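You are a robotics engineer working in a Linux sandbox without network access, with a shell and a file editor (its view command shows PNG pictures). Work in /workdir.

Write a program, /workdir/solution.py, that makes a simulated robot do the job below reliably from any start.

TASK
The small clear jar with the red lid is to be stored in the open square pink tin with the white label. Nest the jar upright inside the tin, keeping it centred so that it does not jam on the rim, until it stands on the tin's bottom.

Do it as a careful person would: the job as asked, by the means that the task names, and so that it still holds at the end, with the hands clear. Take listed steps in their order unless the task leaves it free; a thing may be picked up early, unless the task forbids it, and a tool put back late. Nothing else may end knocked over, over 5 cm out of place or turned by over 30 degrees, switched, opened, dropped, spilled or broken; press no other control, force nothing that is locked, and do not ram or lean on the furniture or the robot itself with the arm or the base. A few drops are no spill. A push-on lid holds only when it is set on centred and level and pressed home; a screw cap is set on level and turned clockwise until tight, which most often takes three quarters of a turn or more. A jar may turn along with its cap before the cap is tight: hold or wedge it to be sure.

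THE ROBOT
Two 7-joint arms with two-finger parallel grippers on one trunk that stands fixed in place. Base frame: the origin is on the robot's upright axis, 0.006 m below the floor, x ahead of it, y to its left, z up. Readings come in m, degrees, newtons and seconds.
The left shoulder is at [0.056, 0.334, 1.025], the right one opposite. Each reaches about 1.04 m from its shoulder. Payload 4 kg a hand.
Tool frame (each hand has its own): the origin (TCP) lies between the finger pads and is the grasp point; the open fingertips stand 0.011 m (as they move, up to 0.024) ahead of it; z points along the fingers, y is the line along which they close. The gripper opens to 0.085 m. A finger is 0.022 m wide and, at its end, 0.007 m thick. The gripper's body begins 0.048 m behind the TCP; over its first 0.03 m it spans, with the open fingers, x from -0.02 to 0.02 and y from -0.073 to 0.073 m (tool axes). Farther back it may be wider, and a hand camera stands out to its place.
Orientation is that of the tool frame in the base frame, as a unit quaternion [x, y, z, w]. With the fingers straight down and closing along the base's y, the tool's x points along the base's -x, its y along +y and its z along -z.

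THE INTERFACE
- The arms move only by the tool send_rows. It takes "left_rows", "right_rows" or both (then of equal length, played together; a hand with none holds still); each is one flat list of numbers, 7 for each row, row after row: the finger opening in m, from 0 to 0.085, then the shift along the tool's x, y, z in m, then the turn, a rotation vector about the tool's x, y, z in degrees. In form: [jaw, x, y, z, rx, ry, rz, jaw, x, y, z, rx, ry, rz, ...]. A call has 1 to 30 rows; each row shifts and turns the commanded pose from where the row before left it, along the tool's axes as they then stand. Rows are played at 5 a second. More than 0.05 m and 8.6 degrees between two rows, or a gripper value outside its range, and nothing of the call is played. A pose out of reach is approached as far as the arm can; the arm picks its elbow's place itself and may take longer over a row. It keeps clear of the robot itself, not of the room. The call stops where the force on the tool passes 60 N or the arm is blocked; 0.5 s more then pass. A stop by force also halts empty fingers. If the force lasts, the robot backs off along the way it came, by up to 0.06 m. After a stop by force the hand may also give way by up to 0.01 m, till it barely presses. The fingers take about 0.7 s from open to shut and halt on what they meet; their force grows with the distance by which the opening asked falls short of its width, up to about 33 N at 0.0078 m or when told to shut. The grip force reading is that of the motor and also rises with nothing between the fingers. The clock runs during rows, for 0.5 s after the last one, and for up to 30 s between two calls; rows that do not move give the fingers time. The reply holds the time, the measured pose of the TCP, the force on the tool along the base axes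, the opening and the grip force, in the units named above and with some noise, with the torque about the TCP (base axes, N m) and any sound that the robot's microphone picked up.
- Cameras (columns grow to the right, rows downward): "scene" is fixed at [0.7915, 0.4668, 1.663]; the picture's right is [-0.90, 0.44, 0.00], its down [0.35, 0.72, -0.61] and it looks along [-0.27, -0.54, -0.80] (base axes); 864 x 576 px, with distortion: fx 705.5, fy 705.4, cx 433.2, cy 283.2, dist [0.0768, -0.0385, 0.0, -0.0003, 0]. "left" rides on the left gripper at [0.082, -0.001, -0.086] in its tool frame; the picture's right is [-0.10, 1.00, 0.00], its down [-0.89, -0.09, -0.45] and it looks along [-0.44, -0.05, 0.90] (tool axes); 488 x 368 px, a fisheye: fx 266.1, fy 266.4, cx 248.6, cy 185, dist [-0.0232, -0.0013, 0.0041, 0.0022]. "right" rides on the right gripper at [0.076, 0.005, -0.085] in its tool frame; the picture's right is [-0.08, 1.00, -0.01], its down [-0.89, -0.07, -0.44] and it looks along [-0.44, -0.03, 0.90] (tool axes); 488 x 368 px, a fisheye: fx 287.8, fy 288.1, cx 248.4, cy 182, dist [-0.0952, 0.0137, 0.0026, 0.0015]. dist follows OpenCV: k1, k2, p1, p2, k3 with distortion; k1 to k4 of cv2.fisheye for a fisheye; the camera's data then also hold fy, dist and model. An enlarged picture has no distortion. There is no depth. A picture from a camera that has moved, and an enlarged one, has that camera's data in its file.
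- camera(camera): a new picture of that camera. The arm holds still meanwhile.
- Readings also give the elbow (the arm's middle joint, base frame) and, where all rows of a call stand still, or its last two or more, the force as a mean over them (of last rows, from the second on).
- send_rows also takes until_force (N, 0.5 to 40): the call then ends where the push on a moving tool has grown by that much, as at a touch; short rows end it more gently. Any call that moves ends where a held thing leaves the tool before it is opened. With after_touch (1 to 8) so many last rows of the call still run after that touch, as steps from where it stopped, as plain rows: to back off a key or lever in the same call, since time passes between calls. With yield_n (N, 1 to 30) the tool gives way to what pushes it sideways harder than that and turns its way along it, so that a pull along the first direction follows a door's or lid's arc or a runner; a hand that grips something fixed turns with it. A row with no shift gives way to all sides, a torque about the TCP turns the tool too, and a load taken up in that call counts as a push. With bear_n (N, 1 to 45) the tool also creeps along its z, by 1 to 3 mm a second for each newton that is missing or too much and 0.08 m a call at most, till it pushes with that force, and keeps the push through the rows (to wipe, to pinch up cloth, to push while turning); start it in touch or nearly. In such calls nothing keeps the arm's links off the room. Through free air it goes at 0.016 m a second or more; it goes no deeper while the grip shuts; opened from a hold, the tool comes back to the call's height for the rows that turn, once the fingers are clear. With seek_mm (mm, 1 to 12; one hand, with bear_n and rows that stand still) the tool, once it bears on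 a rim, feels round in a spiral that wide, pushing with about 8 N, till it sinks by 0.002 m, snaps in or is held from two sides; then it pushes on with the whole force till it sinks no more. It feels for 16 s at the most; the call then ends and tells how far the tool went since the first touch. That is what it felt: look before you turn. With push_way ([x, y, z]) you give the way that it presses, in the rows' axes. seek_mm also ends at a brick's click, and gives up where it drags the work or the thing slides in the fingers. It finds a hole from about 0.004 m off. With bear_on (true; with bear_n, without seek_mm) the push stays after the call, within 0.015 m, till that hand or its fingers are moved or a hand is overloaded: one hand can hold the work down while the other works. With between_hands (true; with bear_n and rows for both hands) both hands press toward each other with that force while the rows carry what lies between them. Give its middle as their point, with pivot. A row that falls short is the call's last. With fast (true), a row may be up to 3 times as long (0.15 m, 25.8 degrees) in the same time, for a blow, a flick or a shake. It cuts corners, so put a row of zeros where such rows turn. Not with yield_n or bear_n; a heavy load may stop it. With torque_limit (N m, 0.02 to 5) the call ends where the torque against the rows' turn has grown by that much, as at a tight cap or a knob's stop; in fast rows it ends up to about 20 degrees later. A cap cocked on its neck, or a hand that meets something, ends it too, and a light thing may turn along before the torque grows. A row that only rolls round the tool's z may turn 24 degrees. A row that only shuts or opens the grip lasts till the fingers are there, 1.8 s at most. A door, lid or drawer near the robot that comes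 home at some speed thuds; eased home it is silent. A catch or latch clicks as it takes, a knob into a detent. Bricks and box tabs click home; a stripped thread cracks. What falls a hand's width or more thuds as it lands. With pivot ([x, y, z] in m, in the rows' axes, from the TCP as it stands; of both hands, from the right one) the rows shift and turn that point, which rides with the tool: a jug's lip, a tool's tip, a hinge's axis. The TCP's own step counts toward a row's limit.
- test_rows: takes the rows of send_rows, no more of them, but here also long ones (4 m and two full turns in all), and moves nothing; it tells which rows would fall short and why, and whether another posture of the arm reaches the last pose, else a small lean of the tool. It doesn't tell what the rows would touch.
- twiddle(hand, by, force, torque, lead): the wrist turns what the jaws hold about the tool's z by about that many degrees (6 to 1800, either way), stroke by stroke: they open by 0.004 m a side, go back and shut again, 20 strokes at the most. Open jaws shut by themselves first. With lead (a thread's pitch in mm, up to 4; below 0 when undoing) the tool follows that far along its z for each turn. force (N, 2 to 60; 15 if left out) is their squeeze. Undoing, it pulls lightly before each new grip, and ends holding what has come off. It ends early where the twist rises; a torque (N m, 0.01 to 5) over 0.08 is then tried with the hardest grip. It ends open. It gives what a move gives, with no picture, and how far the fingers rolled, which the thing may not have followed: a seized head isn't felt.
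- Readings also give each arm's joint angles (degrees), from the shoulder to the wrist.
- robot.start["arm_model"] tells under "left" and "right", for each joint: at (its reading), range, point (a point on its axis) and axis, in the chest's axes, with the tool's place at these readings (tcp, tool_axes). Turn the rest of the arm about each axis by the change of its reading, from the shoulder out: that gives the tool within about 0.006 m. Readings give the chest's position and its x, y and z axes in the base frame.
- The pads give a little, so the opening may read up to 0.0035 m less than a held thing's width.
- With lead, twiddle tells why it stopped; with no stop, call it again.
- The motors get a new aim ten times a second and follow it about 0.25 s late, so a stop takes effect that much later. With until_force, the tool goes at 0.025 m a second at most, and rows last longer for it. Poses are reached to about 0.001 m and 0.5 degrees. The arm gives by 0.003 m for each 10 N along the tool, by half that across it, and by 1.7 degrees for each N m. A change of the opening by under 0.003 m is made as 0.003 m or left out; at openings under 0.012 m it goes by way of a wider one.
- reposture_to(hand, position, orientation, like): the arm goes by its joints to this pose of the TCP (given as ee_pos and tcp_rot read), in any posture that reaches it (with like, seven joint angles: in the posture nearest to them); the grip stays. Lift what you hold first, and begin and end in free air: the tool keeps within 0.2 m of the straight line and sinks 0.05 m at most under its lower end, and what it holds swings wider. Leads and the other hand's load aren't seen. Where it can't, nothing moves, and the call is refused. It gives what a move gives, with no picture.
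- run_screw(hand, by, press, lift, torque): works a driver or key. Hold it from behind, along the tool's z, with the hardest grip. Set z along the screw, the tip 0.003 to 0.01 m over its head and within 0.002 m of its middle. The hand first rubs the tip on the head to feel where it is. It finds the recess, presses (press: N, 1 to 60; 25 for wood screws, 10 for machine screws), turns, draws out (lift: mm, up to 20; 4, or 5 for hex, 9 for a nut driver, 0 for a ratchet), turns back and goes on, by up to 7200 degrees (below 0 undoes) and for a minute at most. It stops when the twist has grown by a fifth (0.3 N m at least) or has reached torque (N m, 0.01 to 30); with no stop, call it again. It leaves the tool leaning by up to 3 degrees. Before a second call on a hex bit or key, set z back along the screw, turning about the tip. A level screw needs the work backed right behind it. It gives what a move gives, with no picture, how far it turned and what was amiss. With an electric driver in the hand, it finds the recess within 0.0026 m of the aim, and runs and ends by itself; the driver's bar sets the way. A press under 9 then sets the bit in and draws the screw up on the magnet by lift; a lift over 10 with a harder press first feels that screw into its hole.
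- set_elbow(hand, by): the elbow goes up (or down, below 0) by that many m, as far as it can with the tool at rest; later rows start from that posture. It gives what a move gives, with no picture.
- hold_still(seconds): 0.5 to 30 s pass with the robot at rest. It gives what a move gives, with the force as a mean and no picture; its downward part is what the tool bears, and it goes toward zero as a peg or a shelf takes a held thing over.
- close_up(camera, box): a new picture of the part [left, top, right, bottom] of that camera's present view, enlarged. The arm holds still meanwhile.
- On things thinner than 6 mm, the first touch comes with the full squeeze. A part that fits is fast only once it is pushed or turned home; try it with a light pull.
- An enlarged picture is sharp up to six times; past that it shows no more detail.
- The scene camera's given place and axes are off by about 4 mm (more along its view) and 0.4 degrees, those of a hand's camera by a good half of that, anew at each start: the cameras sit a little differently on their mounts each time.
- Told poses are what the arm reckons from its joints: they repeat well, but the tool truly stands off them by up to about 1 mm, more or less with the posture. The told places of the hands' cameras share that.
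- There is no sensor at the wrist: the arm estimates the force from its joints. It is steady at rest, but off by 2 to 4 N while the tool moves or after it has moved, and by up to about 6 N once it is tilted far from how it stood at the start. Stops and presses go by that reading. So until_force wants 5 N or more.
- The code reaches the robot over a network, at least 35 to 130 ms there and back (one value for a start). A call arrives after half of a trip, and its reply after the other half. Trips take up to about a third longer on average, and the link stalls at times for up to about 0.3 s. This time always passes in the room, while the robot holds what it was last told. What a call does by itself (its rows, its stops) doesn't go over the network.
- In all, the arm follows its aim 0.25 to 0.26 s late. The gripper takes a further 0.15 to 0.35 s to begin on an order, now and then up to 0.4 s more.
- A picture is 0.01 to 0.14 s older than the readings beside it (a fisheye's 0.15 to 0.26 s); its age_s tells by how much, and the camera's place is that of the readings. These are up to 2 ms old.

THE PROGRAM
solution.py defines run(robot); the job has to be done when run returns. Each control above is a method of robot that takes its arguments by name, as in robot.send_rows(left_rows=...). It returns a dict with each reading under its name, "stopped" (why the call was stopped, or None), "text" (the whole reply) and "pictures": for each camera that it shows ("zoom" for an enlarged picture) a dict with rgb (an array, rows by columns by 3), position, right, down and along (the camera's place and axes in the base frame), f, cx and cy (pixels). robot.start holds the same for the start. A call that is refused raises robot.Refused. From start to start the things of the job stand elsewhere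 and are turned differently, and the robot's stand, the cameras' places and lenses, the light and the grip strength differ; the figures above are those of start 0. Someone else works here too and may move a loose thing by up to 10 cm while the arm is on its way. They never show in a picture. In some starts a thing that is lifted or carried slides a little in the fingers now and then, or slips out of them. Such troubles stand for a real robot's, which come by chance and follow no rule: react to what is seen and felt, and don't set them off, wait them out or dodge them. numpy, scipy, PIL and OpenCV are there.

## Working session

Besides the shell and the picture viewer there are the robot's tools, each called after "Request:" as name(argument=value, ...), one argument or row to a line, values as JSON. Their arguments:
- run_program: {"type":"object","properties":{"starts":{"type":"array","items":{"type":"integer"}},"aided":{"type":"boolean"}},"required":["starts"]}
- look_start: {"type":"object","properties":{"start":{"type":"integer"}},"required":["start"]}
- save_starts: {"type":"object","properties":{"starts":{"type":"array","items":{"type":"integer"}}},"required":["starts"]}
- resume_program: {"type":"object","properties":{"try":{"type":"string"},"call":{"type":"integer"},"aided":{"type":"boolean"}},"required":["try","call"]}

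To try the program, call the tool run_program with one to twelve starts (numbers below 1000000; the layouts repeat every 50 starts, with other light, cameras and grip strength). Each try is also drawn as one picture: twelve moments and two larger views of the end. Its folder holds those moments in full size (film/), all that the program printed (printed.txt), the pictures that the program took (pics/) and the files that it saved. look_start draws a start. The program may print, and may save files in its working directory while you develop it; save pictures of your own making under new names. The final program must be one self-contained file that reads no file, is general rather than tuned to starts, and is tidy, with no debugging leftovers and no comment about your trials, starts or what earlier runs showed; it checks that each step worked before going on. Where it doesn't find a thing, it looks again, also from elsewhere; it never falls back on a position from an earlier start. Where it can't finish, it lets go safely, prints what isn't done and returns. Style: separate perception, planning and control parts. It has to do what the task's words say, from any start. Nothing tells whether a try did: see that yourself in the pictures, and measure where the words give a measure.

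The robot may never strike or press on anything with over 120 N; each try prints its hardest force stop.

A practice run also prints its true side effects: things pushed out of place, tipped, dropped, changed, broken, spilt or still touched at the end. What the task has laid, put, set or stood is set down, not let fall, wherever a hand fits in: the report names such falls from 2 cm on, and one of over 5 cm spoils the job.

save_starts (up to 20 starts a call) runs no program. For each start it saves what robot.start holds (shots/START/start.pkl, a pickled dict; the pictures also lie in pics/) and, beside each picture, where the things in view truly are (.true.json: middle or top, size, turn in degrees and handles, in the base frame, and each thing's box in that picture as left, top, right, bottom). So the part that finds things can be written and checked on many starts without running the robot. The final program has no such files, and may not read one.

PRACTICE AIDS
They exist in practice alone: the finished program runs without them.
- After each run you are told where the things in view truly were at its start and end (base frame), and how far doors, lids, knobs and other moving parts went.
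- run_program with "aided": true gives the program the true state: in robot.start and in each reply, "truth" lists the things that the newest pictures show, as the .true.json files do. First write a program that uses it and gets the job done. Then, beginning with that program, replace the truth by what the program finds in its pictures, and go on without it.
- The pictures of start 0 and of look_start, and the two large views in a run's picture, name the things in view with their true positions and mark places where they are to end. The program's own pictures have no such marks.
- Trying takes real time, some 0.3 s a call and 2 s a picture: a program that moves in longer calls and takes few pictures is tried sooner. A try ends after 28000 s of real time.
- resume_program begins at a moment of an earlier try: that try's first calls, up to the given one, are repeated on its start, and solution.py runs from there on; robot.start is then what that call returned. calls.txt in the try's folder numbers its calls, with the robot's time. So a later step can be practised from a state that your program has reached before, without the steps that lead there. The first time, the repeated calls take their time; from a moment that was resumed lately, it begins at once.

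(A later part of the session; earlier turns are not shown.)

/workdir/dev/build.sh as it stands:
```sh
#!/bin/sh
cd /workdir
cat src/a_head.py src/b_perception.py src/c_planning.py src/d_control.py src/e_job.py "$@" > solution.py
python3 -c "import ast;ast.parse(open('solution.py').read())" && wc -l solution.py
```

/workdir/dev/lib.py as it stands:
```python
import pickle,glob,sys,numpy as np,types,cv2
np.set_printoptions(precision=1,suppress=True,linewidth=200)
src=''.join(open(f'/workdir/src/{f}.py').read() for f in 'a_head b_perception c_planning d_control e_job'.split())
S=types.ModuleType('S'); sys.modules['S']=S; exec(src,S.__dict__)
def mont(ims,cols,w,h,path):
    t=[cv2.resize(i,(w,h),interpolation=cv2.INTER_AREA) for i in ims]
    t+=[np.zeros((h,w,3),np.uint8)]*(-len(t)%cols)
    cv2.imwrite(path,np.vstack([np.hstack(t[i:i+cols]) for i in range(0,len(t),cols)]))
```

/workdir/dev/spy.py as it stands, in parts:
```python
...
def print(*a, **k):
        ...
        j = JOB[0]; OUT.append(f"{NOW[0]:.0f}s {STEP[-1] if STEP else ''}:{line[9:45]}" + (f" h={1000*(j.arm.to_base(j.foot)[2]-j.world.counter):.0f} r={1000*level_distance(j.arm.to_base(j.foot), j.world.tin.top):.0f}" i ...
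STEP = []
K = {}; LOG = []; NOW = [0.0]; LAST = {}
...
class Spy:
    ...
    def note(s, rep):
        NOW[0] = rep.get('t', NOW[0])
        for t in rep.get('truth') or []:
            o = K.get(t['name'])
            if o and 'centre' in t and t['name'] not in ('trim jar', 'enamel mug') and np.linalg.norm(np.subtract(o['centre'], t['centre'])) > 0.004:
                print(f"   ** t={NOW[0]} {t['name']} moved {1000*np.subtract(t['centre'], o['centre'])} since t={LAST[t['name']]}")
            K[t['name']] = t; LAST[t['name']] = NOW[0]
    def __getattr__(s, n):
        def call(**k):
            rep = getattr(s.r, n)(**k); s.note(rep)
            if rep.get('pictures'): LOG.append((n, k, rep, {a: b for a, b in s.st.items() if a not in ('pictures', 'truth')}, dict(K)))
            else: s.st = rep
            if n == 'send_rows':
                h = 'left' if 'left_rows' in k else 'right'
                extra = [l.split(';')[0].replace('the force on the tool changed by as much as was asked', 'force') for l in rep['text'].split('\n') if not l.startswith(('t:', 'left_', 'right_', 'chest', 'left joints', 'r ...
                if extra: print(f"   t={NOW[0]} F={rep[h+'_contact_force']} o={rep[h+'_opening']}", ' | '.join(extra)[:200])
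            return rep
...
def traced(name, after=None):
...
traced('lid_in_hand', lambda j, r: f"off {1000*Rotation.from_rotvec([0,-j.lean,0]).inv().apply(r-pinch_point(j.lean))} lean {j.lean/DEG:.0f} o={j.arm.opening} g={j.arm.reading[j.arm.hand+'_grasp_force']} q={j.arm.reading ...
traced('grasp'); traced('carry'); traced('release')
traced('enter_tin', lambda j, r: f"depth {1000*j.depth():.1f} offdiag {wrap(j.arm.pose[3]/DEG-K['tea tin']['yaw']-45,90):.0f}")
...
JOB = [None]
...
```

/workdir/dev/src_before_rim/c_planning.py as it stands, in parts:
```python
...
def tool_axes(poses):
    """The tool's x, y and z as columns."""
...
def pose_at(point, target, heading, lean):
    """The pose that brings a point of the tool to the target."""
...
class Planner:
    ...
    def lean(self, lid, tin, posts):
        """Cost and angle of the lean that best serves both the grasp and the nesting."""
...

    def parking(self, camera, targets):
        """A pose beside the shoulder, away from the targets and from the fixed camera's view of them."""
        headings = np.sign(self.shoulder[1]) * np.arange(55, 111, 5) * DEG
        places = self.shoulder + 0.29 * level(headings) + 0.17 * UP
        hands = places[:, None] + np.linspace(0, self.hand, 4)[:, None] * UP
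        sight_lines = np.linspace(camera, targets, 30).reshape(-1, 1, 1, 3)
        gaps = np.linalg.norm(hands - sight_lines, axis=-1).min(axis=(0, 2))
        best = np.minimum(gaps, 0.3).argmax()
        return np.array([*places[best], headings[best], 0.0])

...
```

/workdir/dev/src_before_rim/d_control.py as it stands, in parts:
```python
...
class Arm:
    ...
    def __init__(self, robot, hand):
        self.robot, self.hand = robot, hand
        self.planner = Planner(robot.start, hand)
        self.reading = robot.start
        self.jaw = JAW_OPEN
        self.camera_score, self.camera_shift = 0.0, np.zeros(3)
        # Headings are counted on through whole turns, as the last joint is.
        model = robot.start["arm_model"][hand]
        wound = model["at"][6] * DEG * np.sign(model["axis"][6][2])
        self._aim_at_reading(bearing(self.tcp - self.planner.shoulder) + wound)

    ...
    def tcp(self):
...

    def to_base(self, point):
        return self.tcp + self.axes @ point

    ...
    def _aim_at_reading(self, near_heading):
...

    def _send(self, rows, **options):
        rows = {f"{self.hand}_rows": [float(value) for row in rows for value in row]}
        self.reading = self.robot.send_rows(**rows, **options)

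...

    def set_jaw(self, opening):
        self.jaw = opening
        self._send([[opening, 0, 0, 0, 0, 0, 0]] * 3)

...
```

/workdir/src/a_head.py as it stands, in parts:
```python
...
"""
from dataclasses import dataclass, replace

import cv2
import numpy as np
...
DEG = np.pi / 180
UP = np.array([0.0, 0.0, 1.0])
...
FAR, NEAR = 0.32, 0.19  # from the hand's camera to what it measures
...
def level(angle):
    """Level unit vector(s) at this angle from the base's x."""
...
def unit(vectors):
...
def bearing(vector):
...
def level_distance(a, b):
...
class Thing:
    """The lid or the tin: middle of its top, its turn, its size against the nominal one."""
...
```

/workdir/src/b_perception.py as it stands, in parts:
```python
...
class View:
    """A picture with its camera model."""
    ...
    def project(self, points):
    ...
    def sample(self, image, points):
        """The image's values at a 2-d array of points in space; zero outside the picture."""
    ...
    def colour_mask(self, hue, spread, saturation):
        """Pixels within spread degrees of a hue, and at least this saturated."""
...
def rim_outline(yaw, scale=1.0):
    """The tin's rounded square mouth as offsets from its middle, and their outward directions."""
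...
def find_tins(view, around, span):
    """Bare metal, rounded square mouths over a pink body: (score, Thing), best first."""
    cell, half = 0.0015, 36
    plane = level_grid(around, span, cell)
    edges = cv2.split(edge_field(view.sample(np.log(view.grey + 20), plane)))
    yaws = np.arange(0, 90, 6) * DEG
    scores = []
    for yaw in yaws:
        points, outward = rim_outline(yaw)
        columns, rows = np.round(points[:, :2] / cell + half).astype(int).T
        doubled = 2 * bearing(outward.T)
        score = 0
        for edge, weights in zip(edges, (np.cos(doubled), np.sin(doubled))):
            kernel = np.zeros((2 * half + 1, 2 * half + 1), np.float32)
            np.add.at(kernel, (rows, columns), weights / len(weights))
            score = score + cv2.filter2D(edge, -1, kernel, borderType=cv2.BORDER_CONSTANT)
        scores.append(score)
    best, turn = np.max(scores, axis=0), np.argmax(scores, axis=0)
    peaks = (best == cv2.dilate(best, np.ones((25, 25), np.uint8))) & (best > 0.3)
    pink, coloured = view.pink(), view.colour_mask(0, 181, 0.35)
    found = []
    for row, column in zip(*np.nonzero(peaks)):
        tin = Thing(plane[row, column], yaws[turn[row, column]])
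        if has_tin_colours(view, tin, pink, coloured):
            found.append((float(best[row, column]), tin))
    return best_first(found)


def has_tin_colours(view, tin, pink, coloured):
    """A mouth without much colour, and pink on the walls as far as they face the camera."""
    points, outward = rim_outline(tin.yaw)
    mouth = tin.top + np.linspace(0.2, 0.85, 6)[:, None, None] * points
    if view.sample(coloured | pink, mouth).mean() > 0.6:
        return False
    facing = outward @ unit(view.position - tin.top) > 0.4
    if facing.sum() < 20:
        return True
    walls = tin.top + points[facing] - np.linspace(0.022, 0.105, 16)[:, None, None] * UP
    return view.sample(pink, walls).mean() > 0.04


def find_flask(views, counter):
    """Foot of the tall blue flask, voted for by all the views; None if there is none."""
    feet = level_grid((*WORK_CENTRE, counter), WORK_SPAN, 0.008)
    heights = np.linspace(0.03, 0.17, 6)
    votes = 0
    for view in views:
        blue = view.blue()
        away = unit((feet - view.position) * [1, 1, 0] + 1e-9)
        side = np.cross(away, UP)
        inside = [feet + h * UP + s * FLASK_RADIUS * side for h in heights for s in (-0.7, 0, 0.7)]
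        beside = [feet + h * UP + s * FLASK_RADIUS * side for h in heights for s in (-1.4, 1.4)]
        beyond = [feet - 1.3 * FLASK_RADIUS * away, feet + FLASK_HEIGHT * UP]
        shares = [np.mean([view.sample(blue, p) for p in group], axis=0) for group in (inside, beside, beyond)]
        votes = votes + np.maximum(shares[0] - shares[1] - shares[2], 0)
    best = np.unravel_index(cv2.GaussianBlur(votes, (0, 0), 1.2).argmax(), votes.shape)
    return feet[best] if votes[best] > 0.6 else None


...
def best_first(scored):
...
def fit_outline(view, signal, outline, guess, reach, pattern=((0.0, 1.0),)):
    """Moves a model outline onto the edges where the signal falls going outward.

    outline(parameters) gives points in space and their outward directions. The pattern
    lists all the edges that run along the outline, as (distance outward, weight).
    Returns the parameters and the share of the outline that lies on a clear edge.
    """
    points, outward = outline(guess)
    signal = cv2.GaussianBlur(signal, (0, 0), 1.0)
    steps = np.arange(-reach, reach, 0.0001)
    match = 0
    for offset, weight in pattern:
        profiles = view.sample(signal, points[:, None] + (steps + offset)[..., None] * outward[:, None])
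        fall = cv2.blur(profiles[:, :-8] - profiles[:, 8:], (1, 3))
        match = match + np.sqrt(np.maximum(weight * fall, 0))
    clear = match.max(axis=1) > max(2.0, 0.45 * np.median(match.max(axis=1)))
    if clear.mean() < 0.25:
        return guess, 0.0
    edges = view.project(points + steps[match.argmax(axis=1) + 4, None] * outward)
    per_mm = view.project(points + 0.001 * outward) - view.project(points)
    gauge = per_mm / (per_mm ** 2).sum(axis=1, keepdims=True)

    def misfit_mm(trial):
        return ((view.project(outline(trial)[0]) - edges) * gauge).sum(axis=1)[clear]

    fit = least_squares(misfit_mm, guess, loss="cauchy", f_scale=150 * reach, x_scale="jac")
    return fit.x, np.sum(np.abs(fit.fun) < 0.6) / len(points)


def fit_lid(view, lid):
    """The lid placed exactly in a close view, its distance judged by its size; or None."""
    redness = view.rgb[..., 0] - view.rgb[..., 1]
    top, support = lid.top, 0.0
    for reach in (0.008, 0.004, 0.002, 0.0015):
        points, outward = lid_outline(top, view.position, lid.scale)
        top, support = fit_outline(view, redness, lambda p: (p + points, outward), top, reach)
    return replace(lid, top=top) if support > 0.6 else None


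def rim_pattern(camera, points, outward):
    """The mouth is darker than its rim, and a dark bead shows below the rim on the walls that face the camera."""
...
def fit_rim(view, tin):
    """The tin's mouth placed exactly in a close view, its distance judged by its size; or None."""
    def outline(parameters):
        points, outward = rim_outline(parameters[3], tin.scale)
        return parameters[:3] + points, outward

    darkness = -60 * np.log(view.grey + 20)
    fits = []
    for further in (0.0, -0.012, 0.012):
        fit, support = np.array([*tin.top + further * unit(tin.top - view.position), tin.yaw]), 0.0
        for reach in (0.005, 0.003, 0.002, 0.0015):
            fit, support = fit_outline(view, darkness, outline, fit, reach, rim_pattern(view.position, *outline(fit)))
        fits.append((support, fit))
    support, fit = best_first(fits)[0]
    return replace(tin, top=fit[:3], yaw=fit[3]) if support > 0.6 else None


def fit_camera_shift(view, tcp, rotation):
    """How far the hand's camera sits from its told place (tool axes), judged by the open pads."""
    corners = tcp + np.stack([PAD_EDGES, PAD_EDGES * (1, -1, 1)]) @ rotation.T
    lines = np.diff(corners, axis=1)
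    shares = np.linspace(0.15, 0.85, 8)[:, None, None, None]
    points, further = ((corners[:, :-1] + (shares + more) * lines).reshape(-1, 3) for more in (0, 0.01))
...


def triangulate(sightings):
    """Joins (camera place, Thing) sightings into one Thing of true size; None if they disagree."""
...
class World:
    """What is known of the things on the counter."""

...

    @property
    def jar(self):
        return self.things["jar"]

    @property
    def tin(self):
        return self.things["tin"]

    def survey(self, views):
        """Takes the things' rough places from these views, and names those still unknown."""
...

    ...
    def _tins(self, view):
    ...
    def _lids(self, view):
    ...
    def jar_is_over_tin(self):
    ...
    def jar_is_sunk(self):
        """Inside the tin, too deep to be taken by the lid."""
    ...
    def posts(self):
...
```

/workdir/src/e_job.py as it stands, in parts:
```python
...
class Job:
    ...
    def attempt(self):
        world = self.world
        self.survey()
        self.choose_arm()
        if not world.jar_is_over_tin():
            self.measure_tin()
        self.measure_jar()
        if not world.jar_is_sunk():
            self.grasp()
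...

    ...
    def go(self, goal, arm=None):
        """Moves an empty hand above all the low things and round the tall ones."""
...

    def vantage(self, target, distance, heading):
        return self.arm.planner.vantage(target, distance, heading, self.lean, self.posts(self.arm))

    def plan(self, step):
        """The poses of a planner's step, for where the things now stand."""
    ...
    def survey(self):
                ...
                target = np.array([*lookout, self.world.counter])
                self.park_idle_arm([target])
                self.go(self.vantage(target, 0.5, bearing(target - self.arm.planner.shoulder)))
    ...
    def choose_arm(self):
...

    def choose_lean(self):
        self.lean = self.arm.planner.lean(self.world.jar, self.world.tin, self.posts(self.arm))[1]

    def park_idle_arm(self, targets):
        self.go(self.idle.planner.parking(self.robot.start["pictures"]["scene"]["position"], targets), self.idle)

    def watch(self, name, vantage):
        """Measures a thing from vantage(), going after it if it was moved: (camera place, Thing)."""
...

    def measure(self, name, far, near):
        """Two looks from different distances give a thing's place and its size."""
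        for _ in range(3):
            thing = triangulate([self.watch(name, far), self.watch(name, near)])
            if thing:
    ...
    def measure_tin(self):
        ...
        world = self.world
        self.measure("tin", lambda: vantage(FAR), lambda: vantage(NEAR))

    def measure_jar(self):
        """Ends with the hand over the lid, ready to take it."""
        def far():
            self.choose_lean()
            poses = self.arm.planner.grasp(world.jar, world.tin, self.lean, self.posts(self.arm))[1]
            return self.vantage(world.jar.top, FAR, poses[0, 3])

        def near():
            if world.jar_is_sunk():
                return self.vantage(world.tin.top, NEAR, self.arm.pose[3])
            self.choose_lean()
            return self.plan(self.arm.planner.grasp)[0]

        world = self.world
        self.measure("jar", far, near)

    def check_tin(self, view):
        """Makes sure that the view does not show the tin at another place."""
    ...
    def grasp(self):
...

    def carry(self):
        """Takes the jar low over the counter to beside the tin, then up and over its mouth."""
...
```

View /tmp/m.png

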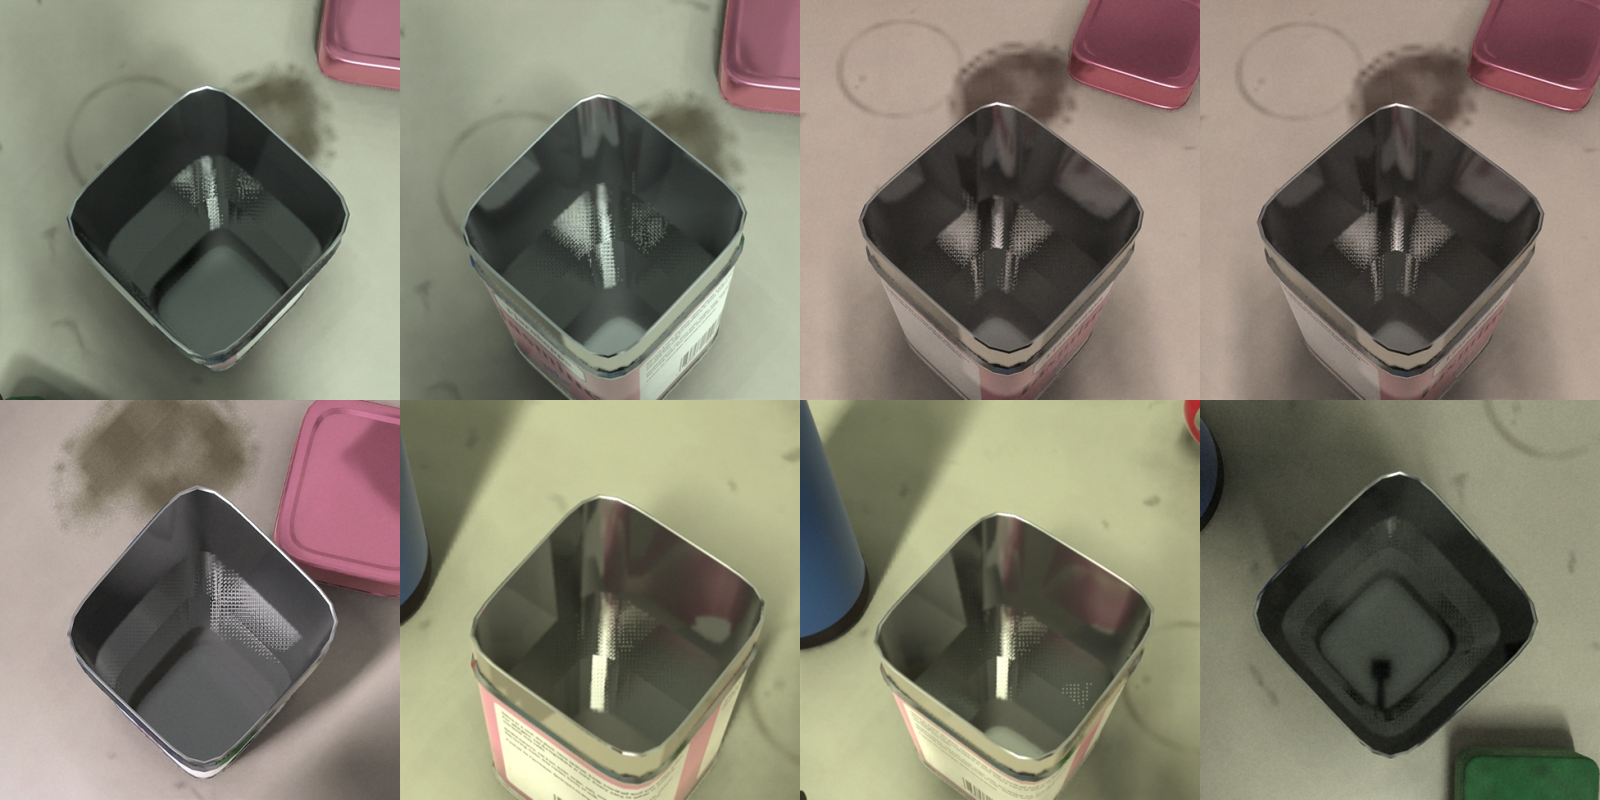

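```bash
cd /workdir && python3 - <<'EOF'
import pickle,numpy as np,glob
np.set_printoptions(precision=2,suppress=True,linewidth=200)
for i in range(30):
    s=pickle.load(open(f'/workdir/shots/{i}/start.pkl','rb'))
    print(i,*[f"{np.round(s[h+'_joint angles']).astype(int)} {np.array(s[h+'_ee_pos'])}" for h in('left','right')])
for f in sorted(glob.glob('runs/018*/log.pkl')):
    L=pickle.load(open(f,'rb'))
    print(f[5:17],*[f"{np.round(L[k][3][h+'_joint angles']).astype(int)}" for h in('left','right') for k in(0,-1)])
EOF
```

```text
0 [-43  23 -88  82  24  96 138] [0.4  0.23 1.14] [ 37  12  -3  67   1 101 141] [ 0.37 -0.08  1.19]
1 [  1  16 -34  73   9  93 146] [0.43 0.16 1.14] [107 -10  66  79  10 105 141] [ 0.32 -0.2   1.21]
2 [  1  11 -25  76   5  95 154] [0.42 0.19 1.15] [  6  18 -30  76   9  88 145] [ 0.44 -0.14  1.11]
3 [-45  24 -90  83  24  96 138] [0.39 0.24 1.14] [ 11  20 -28  73   9  89 142] [ 0.45 -0.11  1.11]
4 [ 27   5  -7  79   1  96 146] [0.35 0.14 1.17] [ -9  17 -45  81  12  87 144] [ 0.43 -0.17  1.1 ]
5 [ 42  -7  16  79   2 108 155] [0.29 0.23 1.23] [ 40  13   0  66   0 101 140] [ 0.37 -0.07  1.19]
6 [ -99  -23  -72   86  -22  100 -156] [0.36 0.28 1.16] [ 43  17   0  75   0  88 136] [ 0.38 -0.03  1.11]
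7 [  9   2  -3  79   0  99 168] [0.38 0.26 1.19] [ 37  14  -5  68   1  98 138] [ 0.37 -0.06  1.17]
8 [-36  14 -68  80  13  94 150] [0.4  0.23 1.15] [  6  16 -27  79   7  87 148] [ 0.43 -0.15  1.1 ]
9 [-36  10 -61  78   8  97 156] [0.39 0.24 1.17] [ 43  17   0  77   0  86 136] [ 0.38 -0.03  1.1 ]
10 [-25   6 -45  82   4  93 161] [0.39 0.24 1.15] [ 30  10  -8  68   1 102 142] [ 0.36 -0.1   1.2 ]
11 [-10  12 -39  80   8  90 152] [0.42 0.19 1.13] [ 35   6   0  78   0  96 146] [ 0.35 -0.13  1.16]
12 [ -7   7 -27  81   3  93 160] [0.4  0.23 1.15] [ 34   8  -2  79   0  93 143] [ 0.36 -0.11  1.15]
13 [ 12   2   0  79   0 100 169] [0.37 0.27 1.19] [ 37   8   2  68   0 103 144] [ 0.36 -0.11  1.2 ]
14 [  1   2 -11  86   0  92 168] [0.38 0.26 1.15] [ 33   9  -5  77   1  94 142] [ 0.36 -0.1   1.15]
15 [-36  10 -62  78   9  98 155] [0.39 0.24 1.17] [ 31   4  -1  79   0  98 148] [ 0.35 -0.15  1.18]
16 [ 27   6  -7  73   1 101 146] [0.35 0.14 1.19] [ 29   1   0  73   0 106 151] [ 0.33 -0.18  1.22]
17 [  9   0   0  81   0  99 171] [0.36 0.28 1.19] [ 35  12  -5  70   1  99 140] [ 0.37 -0.08  1.17]
18 [ 32   1   2  80   0  99 150] [0.34 0.17 1.18] [ 40  12   0  76   0  92 140] [ 0.37 -0.07  1.14]
19 [ 32   3   0  75   0 102 149] [0.34 0.16 1.2 ] [  4  17 -32  74   9  91 145] [ 0.44 -0.14  1.12]
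20 [ 48  -2  20  80   1 102 152] [0.32 0.19 1.2 ] [ 39  13  -1  71   0  97 140] [ 0.37 -0.07  1.16]
21 [ 32   2   1  80   0  98 149] [0.34 0.16 1.18] [ 37   9   1  69   0 102 144] [ 0.36 -0.11  1.2 ]
22 [ -3  11 -30  84   6  86 153] [0.42 0.19 1.1 ] [ 35   7   0  79   0  95 145] [ 0.36 -0.12  1.16]
23 [ -5  15 -38  82   9  86 148] [0.43 0.17 1.1 ] [ 34   6   0  80   0  94 145] [ 0.35 -0.13  1.16]
24 [ 63  -4  34  78   3 106 151] [0.31 0.21 1.22] [  7  18 -30  72   9  92 144] [ 0.44 -0.13  1.13]
25 [  8  12 -19  74   4  94 154] [0.42 0.18 1.15] [ 32   5  -1  74   0 101 147] [ 0.35 -0.14  1.19]
26 [ -20    5   30   75   -3  100 -131] [0.3  0.58 1.19] [ 14   3 -19  82   1  95 147] [ 0.34 -0.16  1.16]
27 [-31  12 -61  78  11  96 152] [0.4  0.23 1.16] [ 24  24 -16  68   6  90 141] [ 0.46 -0.06  1.1 ]
28 [  1  12 -27  74   5  95 153] [0.42 0.19 1.16] [ 15   5 -20  81   2  94 145] [ 0.35 -0.14  1.16]
29 [-11   5 -29  85   2  91 163] [0.39 0.24 1.14] [ -3  13 -33  74   7  96 151] [ 0.42 -0.18  1.16]
018_start60/ [ -5  13 -35  76   8  93 151] [-48  -2   7  81   0 101   0] [ 32   4  -1  75   0 100 147] [ 50  39  41  90 -16  20 -17]
018_start65/ [ 28   1  -2  80   0  98 150] [-42  -4  40  82   2 101  -3] [  1  19 -39  74  12  91 142] [ -9  46 -33  65   1  48  44]
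018_start67/ [ -3   6 -22  80   2  94 161] [-43  -3  12  82   0 101   0] [  8  18 -29  72   9  92 144] [ 44  53  35  50 -10  54 -33]
018_start69/ [ 24   0  -5  82   0  98 151] [-29  -3  25  81   1 101  -1] [  5  18 -30  79   9  86 145] [ 29  39  16  70  -2  42 -17]
018_start70/ [124 -31  66  81  30 110 130] [176 -54  96  74  84  60 -44] [ 35  10  -4  70   1 100 142] [-31  -6  56  82   6 101  -7]
018_start71/ [ 26   1  -3  78   0 102 151] [-26  -3  27  81   1 101  -1] [  6  18 -30  76   9  89 145] [ 32  -2  21 130 -29  23  45]
018_start72/ [-29   7 -50  82   5  94 160] [ 48  29  23  89   2  37 -27] [ 38  13  -2  70   0  97 140] [-15  -4  37  82   2 101  -2]
018_start73/ [ 34   7   0  72   0 101 146] [ -14   54  -86   99 -100  -58  129] [ 30   7  -6  71   1 102 145] [-32  -4  36  82   2 101  -2]
018_start74/ [ -9   7 -29  82   4  92 160] [ 27   0 -20 126  -2   4   2] [ 40  11   1  70   0  98 142] [-15  -4  42  82   2 101  -3]
018_start76/ [ 28   5  -6  78   0  97 146] [ 49  45  12  58  -4  48 -10] [-24  16 -60  80  14  92 145] [-74  -2 -17  81   0 101   2]
018_start77/ [ 88 -10  50  80   8 107 144] [ 10  -7  56  82   6 101  -8] [ 25  24 -15  67   6  90 141] [ 66  42  48  79 -12  44 -35]
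018_start78/ [ -6  10 -31  78   5  93 155] [ 56  52   6  52  23  45 -46] [  8  19 -30  70   9  93 144] [-62  -3  35  82   2 101  -2]
```

```bash
cd /workdir && cat > /tmp/a.py <<'EOF'
import sys; sys.path.insert(0,'/workdir/dev')
from lib import *
Z=pickle.load(open('/workdir/dev/zooms.pkl','rb')); ims=[]
for z in Z:
    if (z['run'],z['i']) in(('012_start7',5),('018_start74',13),('018_start78',13),('018_start78',18)):
        v=S.View(z['wide'],z['shift']); tin=S.Thing(z['tin'],z['yaw']*S.DEG)
        pink,col=v.pink(),v.colour_mask(0,181,.35)
        P,N=S.rim_outline(tin.yaw); mouth=tin.top+np.linspace(.2,.85,6)[:,None,None]*P
        f=N@S.unit(v.position-tin.top)>0.4; walls=tin.top+P[f]-np.linspace(.022,.105,16)[:,None,None]*S.UP
        h=S.has_tin_colours; S.has_tin_colours=lambda *a:True
        print(z['run'],v.sample(col|pink,mouth).mean(),f.sum(),v.sample(pink,walls).mean(),[(round(s,2),1000*(t.top-tin.top)) for s,t in S.find_tins(v,tin.top,.2)[:3]]); S.has_tin_colours=h
        im=v.rgb.clip(0,255).astype(np.uint8)[...,::-1].copy(); ims.append(im.copy()); im[pink>0]=(0,255,0); ims.append(im)
mont(ims,4,488,368,'/tmp/m.png')
EOF
python3 /tmp/a.py
```

```text
012_start7 0.022635905 26 0.0 [(0.85, array([-0.5,  1. ,  0. ])), (0.38, array([-137.,   73.,    0.])), (0.37, array([128.5, -50. ,   0. ]))]
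018_start74 0.0 29 0.0005051185 [(0.81, array([ 2.5, -0.5,  0. ])), (0.42, array([ -95., -152.,    0.])), (0.42, array([ 20.5, 125.5,   0. ]))]
018_start78 0.0 27 0.004855686 [(0.81, array([-0.5, -0.5,  0. ])), (0.39, array([-102.5,  -68. ,    0. ])), (0.39, array([-23. ,  95.5,   0. ]))]
018_start78 0.0 27 0.01140001 [(0.81, array([-0.5, -0.5,  0. ])), (0.39, array([-102.5,  -68. ,    0. ])), (0.38, array([-24.5,  97. ,   0. ]))]
```

View /tmp/m.png

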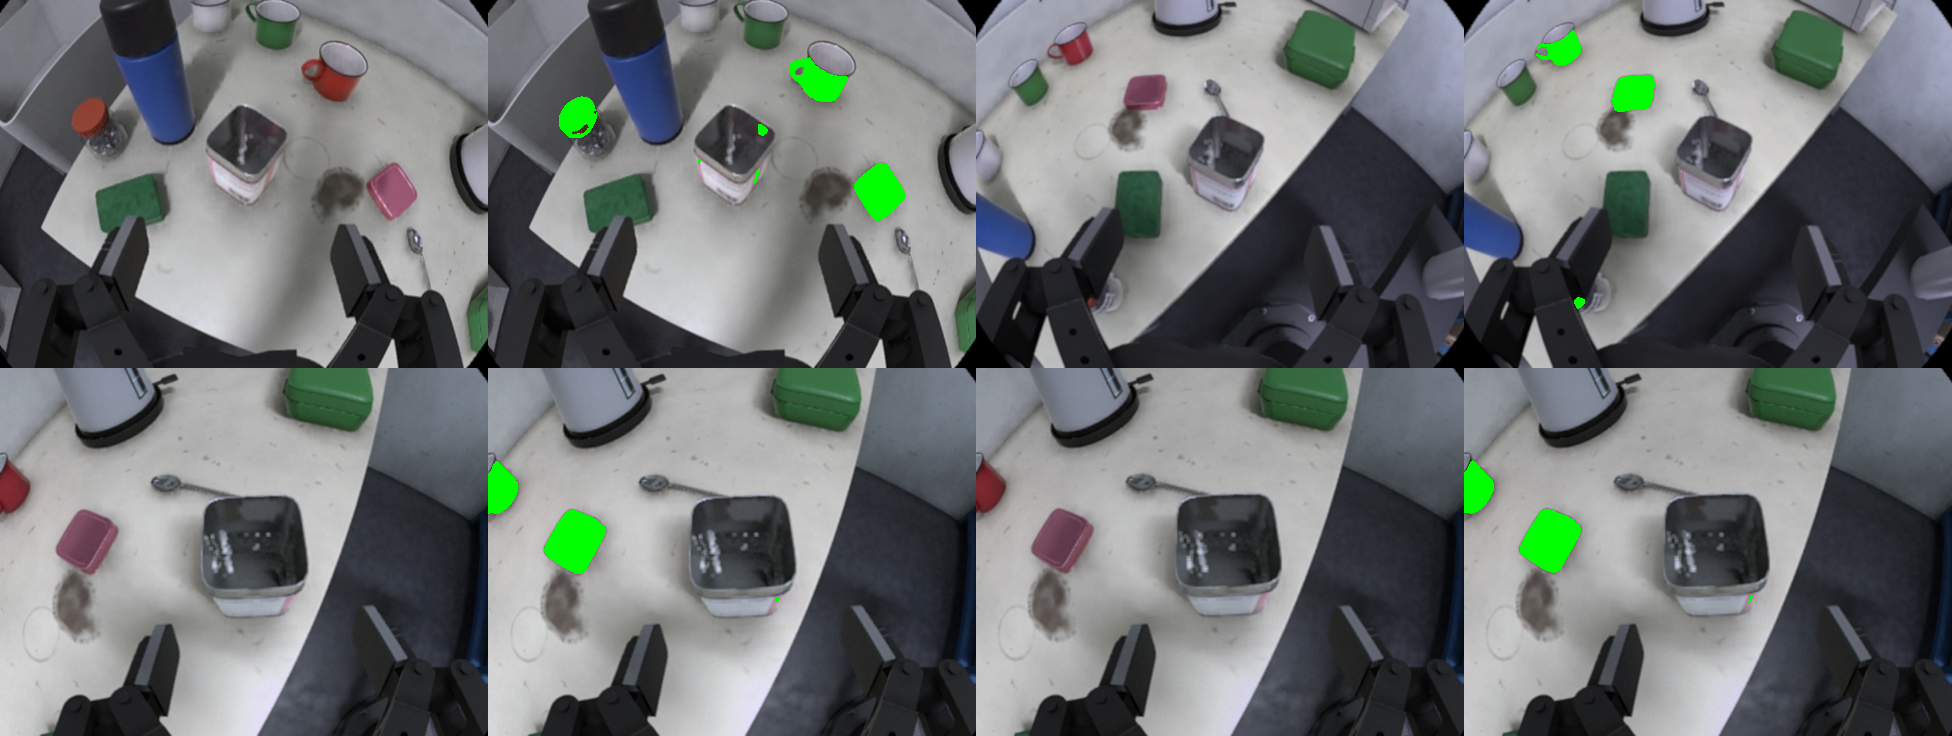

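```bash
cd /workdir && cat > dev/ed.py <<'EOF'
def sub(p,a,b):
    s=open(p).read(); assert s.count(a)==1,(p,a,s.count(a)); open(p,'w').write(s.replace(a,b))
def between(p,a,b,new):
    s=open(p).read(); i=s.index(a); j=s.index(b,i+1) if b else len(s); open(p,'w').write(s[:i]+new+s[j:])
H,P,L,C,J=[f'/workdir/src/{f}.py' for f in 'a_head b_perception c_planning d_control e_job'.split()]
EOF
cd dev && python3 - <<'EOF'
from ed import *
sub(P,'''        if has_tin_colours(view, tin, pink, coloured):
            found.append((float(best[row, column]), tin))
''','''        found.append((float(best[row, column]) - colour_doubt(view, tin, pink, coloured), tin))
''')
between(P,'def has_tin_colours','def find_flask','''def colour_doubt(view, tin, pink, coloured):
    """A coloured mouth rules a tin out; walls without pink count against it, though the label may hide it."""
    points, outward = rim_outline(tin.yaw)
    mouth = tin.top + np.linspace(0.2, 0.85, 6)[:, None, None] * points
    if view.sample(coloured | pink, mouth).mean() > 0.6:
        return 1.0
    facing = outward @ unit(view.position - tin.top) > 0.4
    if facing.sum() < 20:
        return 0.0
    walls = tin.top + points[facing] - np.linspace(0.022, 0.105, 16)[:, None, None] * UP
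    return 0.0 if view.sample(pink, walls).mean() > 0.04 else 0.15


''')
sub(P,'''    Returns the parameters and the share of the outline that lies on a clear edge.
''','''    Returns the parameters and, for each point, the strength of the edge that it lies on, or zero.
''')
between(P,'    clear = match.max','    edges = view','''    strength = match.max(axis=1)
    clear = strength > max(2.0, 0.45 * np.median(strength))
    if clear.mean() < 0.25:
        return guess, 0 * strength
''')
sub(P,'''        return ((view.project(outline(trial)[0]) - edges) * gauge).sum(axis=1)[clear]
''','''        return clear * ((view.project(outline(trial)[0]) - edges) * gauge).sum(axis=1)
''')
sub(P,'return fit.x, np.sum(np.abs(fit.fun) < 0.6) / len(points)','return fit.x, strength * clear * (np.abs(fit.fun) < 0.6)')
sub(P,'''    top, support = lid.top, 0.0
''','''    top = lid.top
''')
sub(P,'return replace(lid, top=top) if support > 0.6 else None','return replace(lid, top=top) if np.mean(support > 0) > 0.6 else None')
between(P,'        fit, support = np.array([*tin.top + further','def fit_camera_shift','''        fit = np.array([*tin.top + further * unit(tin.top - view.position), tin.yaw])
        for reach in (0.005, 0.003, 0.002, 0.0015):
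            fit, support = fit_outline(view, darkness, outline, fit, reach, rim_pattern(view.position, *outline(fit)))
        if np.mean(support > 0) > 0.6:
            fits.append((support.mean(), replace(tin, top=fit[:3], yaw=fit[3])))
    return best_first(fits)[0][1] if fits else None


''')

sub(L,'''    def parking(self''','''    def drawn_in(self, direction, heading):
        """Pose(s) near the shoulder and above all the things, with the fingers straight down."""
        return pose_at(np.zeros(3), (self.shoulder + 0.29 * level(direction) + 0.17 * UP).T, heading, 0.0)

    def parking(self''')
between(L,'        places = self.shoulder + 0.29','    def carry','''        poses = self.drawn_in(headings, headings)
        hands = poses[:, None, :3] + np.linspace(0, self.hand, 4)[:, None] * UP
        sight_lines = np.linspace(camera, targets, 30).reshape(-1, 1, 1, 3)
        gaps = np.linalg.norm(hands - sight_lines, axis=-1).min(axis=(0, 2))
        return poses[np.minimum(gaps, 0.3).argmax()]

''')
between(C,'        # Headings are counted','    @property','''        self.joint_signs = np.sign(np.array(robot.start["arm_model"][hand]["axis"])[:, 2])
        self._aim_at_posture()

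''')
sub(C,'''    def to_base(self''','''    @property
    def joints(self):
        return np.array(self.reading[f"{self.hand}_joint angles"]) * DEG

    @property
    def direction(self):
        return bearing(self.tcp - self.planner.shoulder)

    def to_base(self''')
sub(C,'''    def _send(self''','''    def _aim_at_posture(self):
        """Headings are counted on through whole turns, as the last joint is."""
        self._aim_at_reading(self.direction + self.joints[6] * self.joint_signs[6])

    def _send(self''')
sub(C,'''    def set_jaw(self''','''    def is_twisted(self):
        return abs(self.joints[2]) > 60 * DEG or abs(self.joints[4]) > 90 * DEG

    def untwist(self):
        """Goes by the joints to the posture with the elbow straight up, the TCP staying in place."""
        pose = np.array([*self.tcp, self.direction, 0.0])
        plain = [float(self.direction * self.joint_signs[0] / DEG), 0, 0, 80, 0, 100, 0]
        self.reading = self.robot.reposture_to(hand=self.hand, position=self.tcp.tolist(), like=plain,
                                               orientation=Rotation.from_matrix(tool_axes(pose)).as_quat().tolist())
        self._aim_at_posture()

    def set_jaw(self''')
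sub(J,'''    def vantage(self, target''','''    def untwist(self, arm):
        """A twisted arm would run into the end of a joint, so it is drawn in and straightened out."""
        if arm.is_twisted():
            self.go(arm.planner.drawn_in(arm.direction, arm.pose[3]), arm)
            with suppress(self.robot.Refused):
                arm.untwist()

    def vantage(self, target''')
between(J,'    def park_idle_arm','    def watch','''    def ready_arms(self, targets):
        """Parks the idle arm away from the targets and gives the working one a plain posture."""
        parking = self.idle.planner.parking(self.robot.start["pictures"]["scene"]["position"], targets)
        try:
            self.go(parking, self.idle)
        except Setback:
            self.untwist(self.idle)
            self.go(parking, self.idle)
        self.untwist(self.arm)

''')
s=open(J).read().replace('park_idle_arm','ready_arms'); open(J,'w').write(s)
sub(H,'from dataclasses','from contextlib import suppress\nfrom dataclasses')
EOF
cd .. && python3 dev/t_rim2.py | grep -v "\[nan [0-9]\|[0-9 ] nan\]$"; cat > dev/t_find.py <<'EOF'
import sys; sys.path.insert(0,'/workdir/dev')
import os; os.environ['OMP_NUM_THREADS']='1'
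from lib import *
import json
from multiprocessing import Pool
cv2.setNumThreads(1)
def views(f):
    if f.endswith('start.pkl'):
        s=pickle.load(open(f,'rb')); d=json.load(open(glob.glob(f[:-9]+'pics/*scene*.true.json')[0])); K={t['name']:t for t in (d if isinstance(d,list) else d['things'])}
        return [(c,p,K) for c,p in s['pictures'].items()]
    L=pickle.load(open(f,'rb')); return [(k['camera'],r['pictures'][k['camera']],K) for n,k,r,st,K in L[:3]]
def one(f):
    out=[]
    for c,p,K in views(f):
        v=S.View(p); W=S.World(); row=[]
        for n,F in(('tea tin',W._tins(v)),('trim jar',W._lids(v))):
            t=K[n]; xy=t.get('centre') or t.get('middle')
            row+=[max([s for s,o in F if S.level_distance(o.top,xy)<.06],default=0),max([s for s,o in F if S.level_distance(o.top,xy)>=.06],default=0)]
        out.append((f.split('/')[-2],c,*row))
    return out
if __name__=='__main__':
    R=sum(Pool().map(one,sorted(glob.glob('/workdir/shots/*/start.pkl'))+[f for f in glob.glob('/workdir/runs/0*/log.pkl') if int(f.split('start')[1].split('/')[0])>=50 and f.split('/')[-2]>='018']),[])
    for cam in('scene','left','right'):
        A=np.array([r[2:] for r in R if r[1]==cam]); print(cam,len(A))
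        for k,n in enumerate(['tin true','tin false','jar true','jar false']): print('  ',n,np.round(100*(np.sort(A[:,k])[:10] if k%2==0 and cam=='scene' else np.sort(A[:,k])[::-1][:10])).astype(int))
EOF
python3 dev/t_find.py
```

```text
200 rough lateral pct [1.5 3.  4.5 5.6] none 67 fail 67 err pct [1.2 2.1 3.1 3.2] time 0.08426269714000001
012_start7 5 [0.8 1.6 nan] [-2. -2.  0.] [ 1.  1. nan]
018_start69 6 [2.6 0.5 nan] [-1. -1.  0.] [ 1.  1. nan]
scene 42
   tin true [66 66 67 67 68 69 70 70 70 71]
   tin false [65 62 59 58 54 53 53 52 52 51]
   jar true [88 89 90 90 90 92 92 93 93 93]
   jar false [80 74 71 71 70 70 70 69 67 66]
left 42
   tin true [83 79 79 77 75 75 75 71 69 66]
   tin false [54 50 50 48 48 45 45 45 45 44]
   jar true [98 96 96 95 95 95 95 95 94 94]
   jar false [87 84 84 83 83 82 81 78 77 77]
right 42
   tin true [88 87 86 86 84 83 82 81 80 80]
   tin false [55 52 52 51 49 48 47 47 47 47]
   jar true [95 94 94 94 94 94 93 93 93 93]
   jar false [90 90 87 86 86 84 83 82 82 81]
```

```bash
cd /workdir && cat > /tmp/a.py <<'EOF'
import sys; sys.path.insert(0,'/workdir/dev')
from t_find import *
def two(f):
    c,p,K=[x for x in views(f) if x[0]=='scene'][0]; v=S.View(p); t=K['tea tin']; xy=t.get('centre') or t.get('middle'); F=S.World()._tins(v); pink,col=v.pink(),v.colour_mask(0,181,.35)
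    T=[(s,o) for s,o in F if S.level_distance(o.top,xy)<.06][0]; X=[(s,o) for s,o in F if S.level_distance(o.top,xy)>=.06][0]
    u=v.project(X[1].top); im=cv2.getRectSubPix(p['rgb'][...,::-1].copy(),(160,160),tuple(map(float,u)))
    for q in v.project(X[1].top+S.rim_outline(X[1].yaw)[0])[::4]: cv2.circle(im,tuple(np.round(q-u+80).astype(int)),0,(0,255,0))
    return f.split('/')[-2],T[0],S.colour_doubt(v,T[1],pink,col),X[0],S.colour_doubt(v,X[1],pink,col),S.level_distance(X[1].top,xy),im
if __name__=='__main__':
    R=Pool().map(two,sorted(glob.glob('/workdir/shots/*/start.pkl'))+glob.glob('/workdir/runs/018*/log.pkl'))
    R.sort(key=lambda r:r[1]-r[3])
    for r in R[:10]: print(r[0],*['%.2f'%x for x in r[1:6]])
    print([ (r[0],round(r[1],2)) for r in R if r[2]>0])
    mont([r[-1] for r in R[:10]],5,240,240,'/tmp/m.png')
EOF
python3 /tmp/a.py
```

```text
23 0.77 0.00 0.65 0.00 0.38
018_start73 0.68 0.00 0.54 0.00 0.41
1 0.78 0.00 0.58 0.00 0.43
2 0.67 0.00 0.47 0.15 0.34
018_start72 0.86 0.00 0.62 0.00 0.38
12 0.74 0.00 0.49 0.00 0.34
13 0.78 0.00 0.52 0.00 0.38
29 0.78 0.00 0.52 0.00 0.35
14 0.85 0.00 0.59 0.00 0.40
9 0.76 0.00 0.49 0.00 0.43
[('018_start71', 0.7)]
```

View /tmp/m.png

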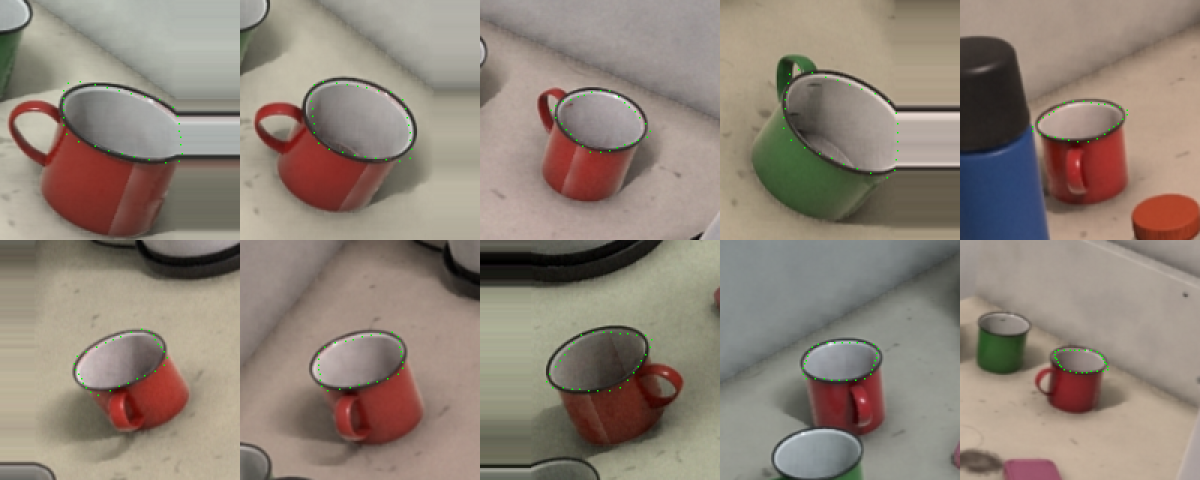

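```bash
cd /workdir/dev && python3 - <<'EOF'
from ed import *
sub(P,'''    pink, coloured = view.pink(), view.colour_mask(0, 181, 0.35)
''','''    masks = view.pink(), view.colour_mask(0, 181, 0.35), view.colour_mask(0, 181, 0.55)
''')
sub(P,'colour_doubt(view, tin, pink, coloured), tin','colour_doubt(view, tin, *masks), tin')
between(P,'def colour_doubt','def find_flask','''def colour_doubt(view, tin, pink, coloured, vivid):
    """A coloured mouth rules a tin out. Walls that are not pale pink count against it, though it may be the label."""
    points, outward = rim_outline(tin.yaw)
    mouth = tin.top + np.linspace(0.2, 0.85, 6)[:, None, None] * points
    if view.sample(coloured | pink, mouth).mean() > 0.6:
        return 1.0
    facing = outward @ unit(view.position - tin.top) > 0.4
    if facing.sum() < 20:
        return 0.0
    walls = tin.top + points[facing] - np.linspace(0.022, 0.105, 16)[:, None, None] * UP
    return 0.15 * (view.sample(pink, walls).mean() < 0.04 or view.sample(vivid, walls).mean() > 0.3)


''')
sub(J,'''        self.choose_arm()
        if not world.jar_is_over_tin():
            self.measure_tin()
''','''        if not world.jar_is_over_tin():
            self.choose_arm()
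            self.measure_tin()
''')
between(J,'    def measure_jar','    def check_tin','''    def measure_jar(self):
        """Ends with the hand over the lid, ready to take it, unless the jar is down in the tin."""
        def vantage(distance):
            if world.jar_is_sunk():
                return self.vantage(world.tin.top, distance, self.arm.pose[3])
            self.lean = self.arm.planner.lean(world.jar, world.tin, self.posts(self.arm))[1]
            if distance == NEAR:
                return self.plan(self.arm.planner.grasp)[0]
            poses = self.arm.planner.grasp(world.jar, world.tin, self.lean, self.posts(self.arm))[1]
            return self.vantage(world.jar.top, distance, poses[0, 3])

        self.measure("jar", vantage)

'''.replace('        self.measure("jar", vantage)','        world = self.world\n        self.measure("jar", vantage)'))
between(J,'    def choose_lean','    def ready_arms','')
sub(J,'self.measure("tin", lambda: vantage(FAR), lambda: vantage(NEAR))','self.measure("tin", vantage)')
sub(J,'def measure(self, name, far, near):','def measure(self, name, vantage):')
sub(J,'triangulate([self.watch(name, far), self.watch(name, near)])','triangulate([self.watch(name, partial(vantage, distance)) for distance in (FAR, NEAR)])')
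sub(H,'from dataclasses import dataclass, replace\n','from dataclasses import dataclass, replace\nfrom functools import partial\n')
EOF
cd .. && python3 dev/t_find.py | head -3; python3 - <<'EOF'
import sys; sys.path.insert(0,'/workdir/dev')
from ed import *
sub('/workdir/dev/spy.py',"traced('grasp');","traced('untwist', lambda j, r, a: f'{a.hand} {a.joints/DEG} {a.pose[3]/DEG:.0f}')\ntraced('grasp');")
sub('/workdir/dev/spy.py',"t['name'] not in ('trim jar', 'enamel mug')","t['name'] != 'enamel mug' and (t['name'] != 'trim jar' or not HELD)")
sub('/workdir/dev/spy.py',"STEP = []","STEP = []; HELD = []")
sub('/workdir/dev/spy.py',"            if n == 'send_rows':\n","            if JOB[0] and JOB[0].foot is not None: HELD.append(1)\n            if n == 'send_rows':\n")
EOF
dev/build.sh dev/spy.py
```

```text
scene 42
   tin true [66 66 67 67 68 69 70 70 70 71]
   tin false [53 50 49 47 47 45 44 44 43 43]
1224 solution.py
```

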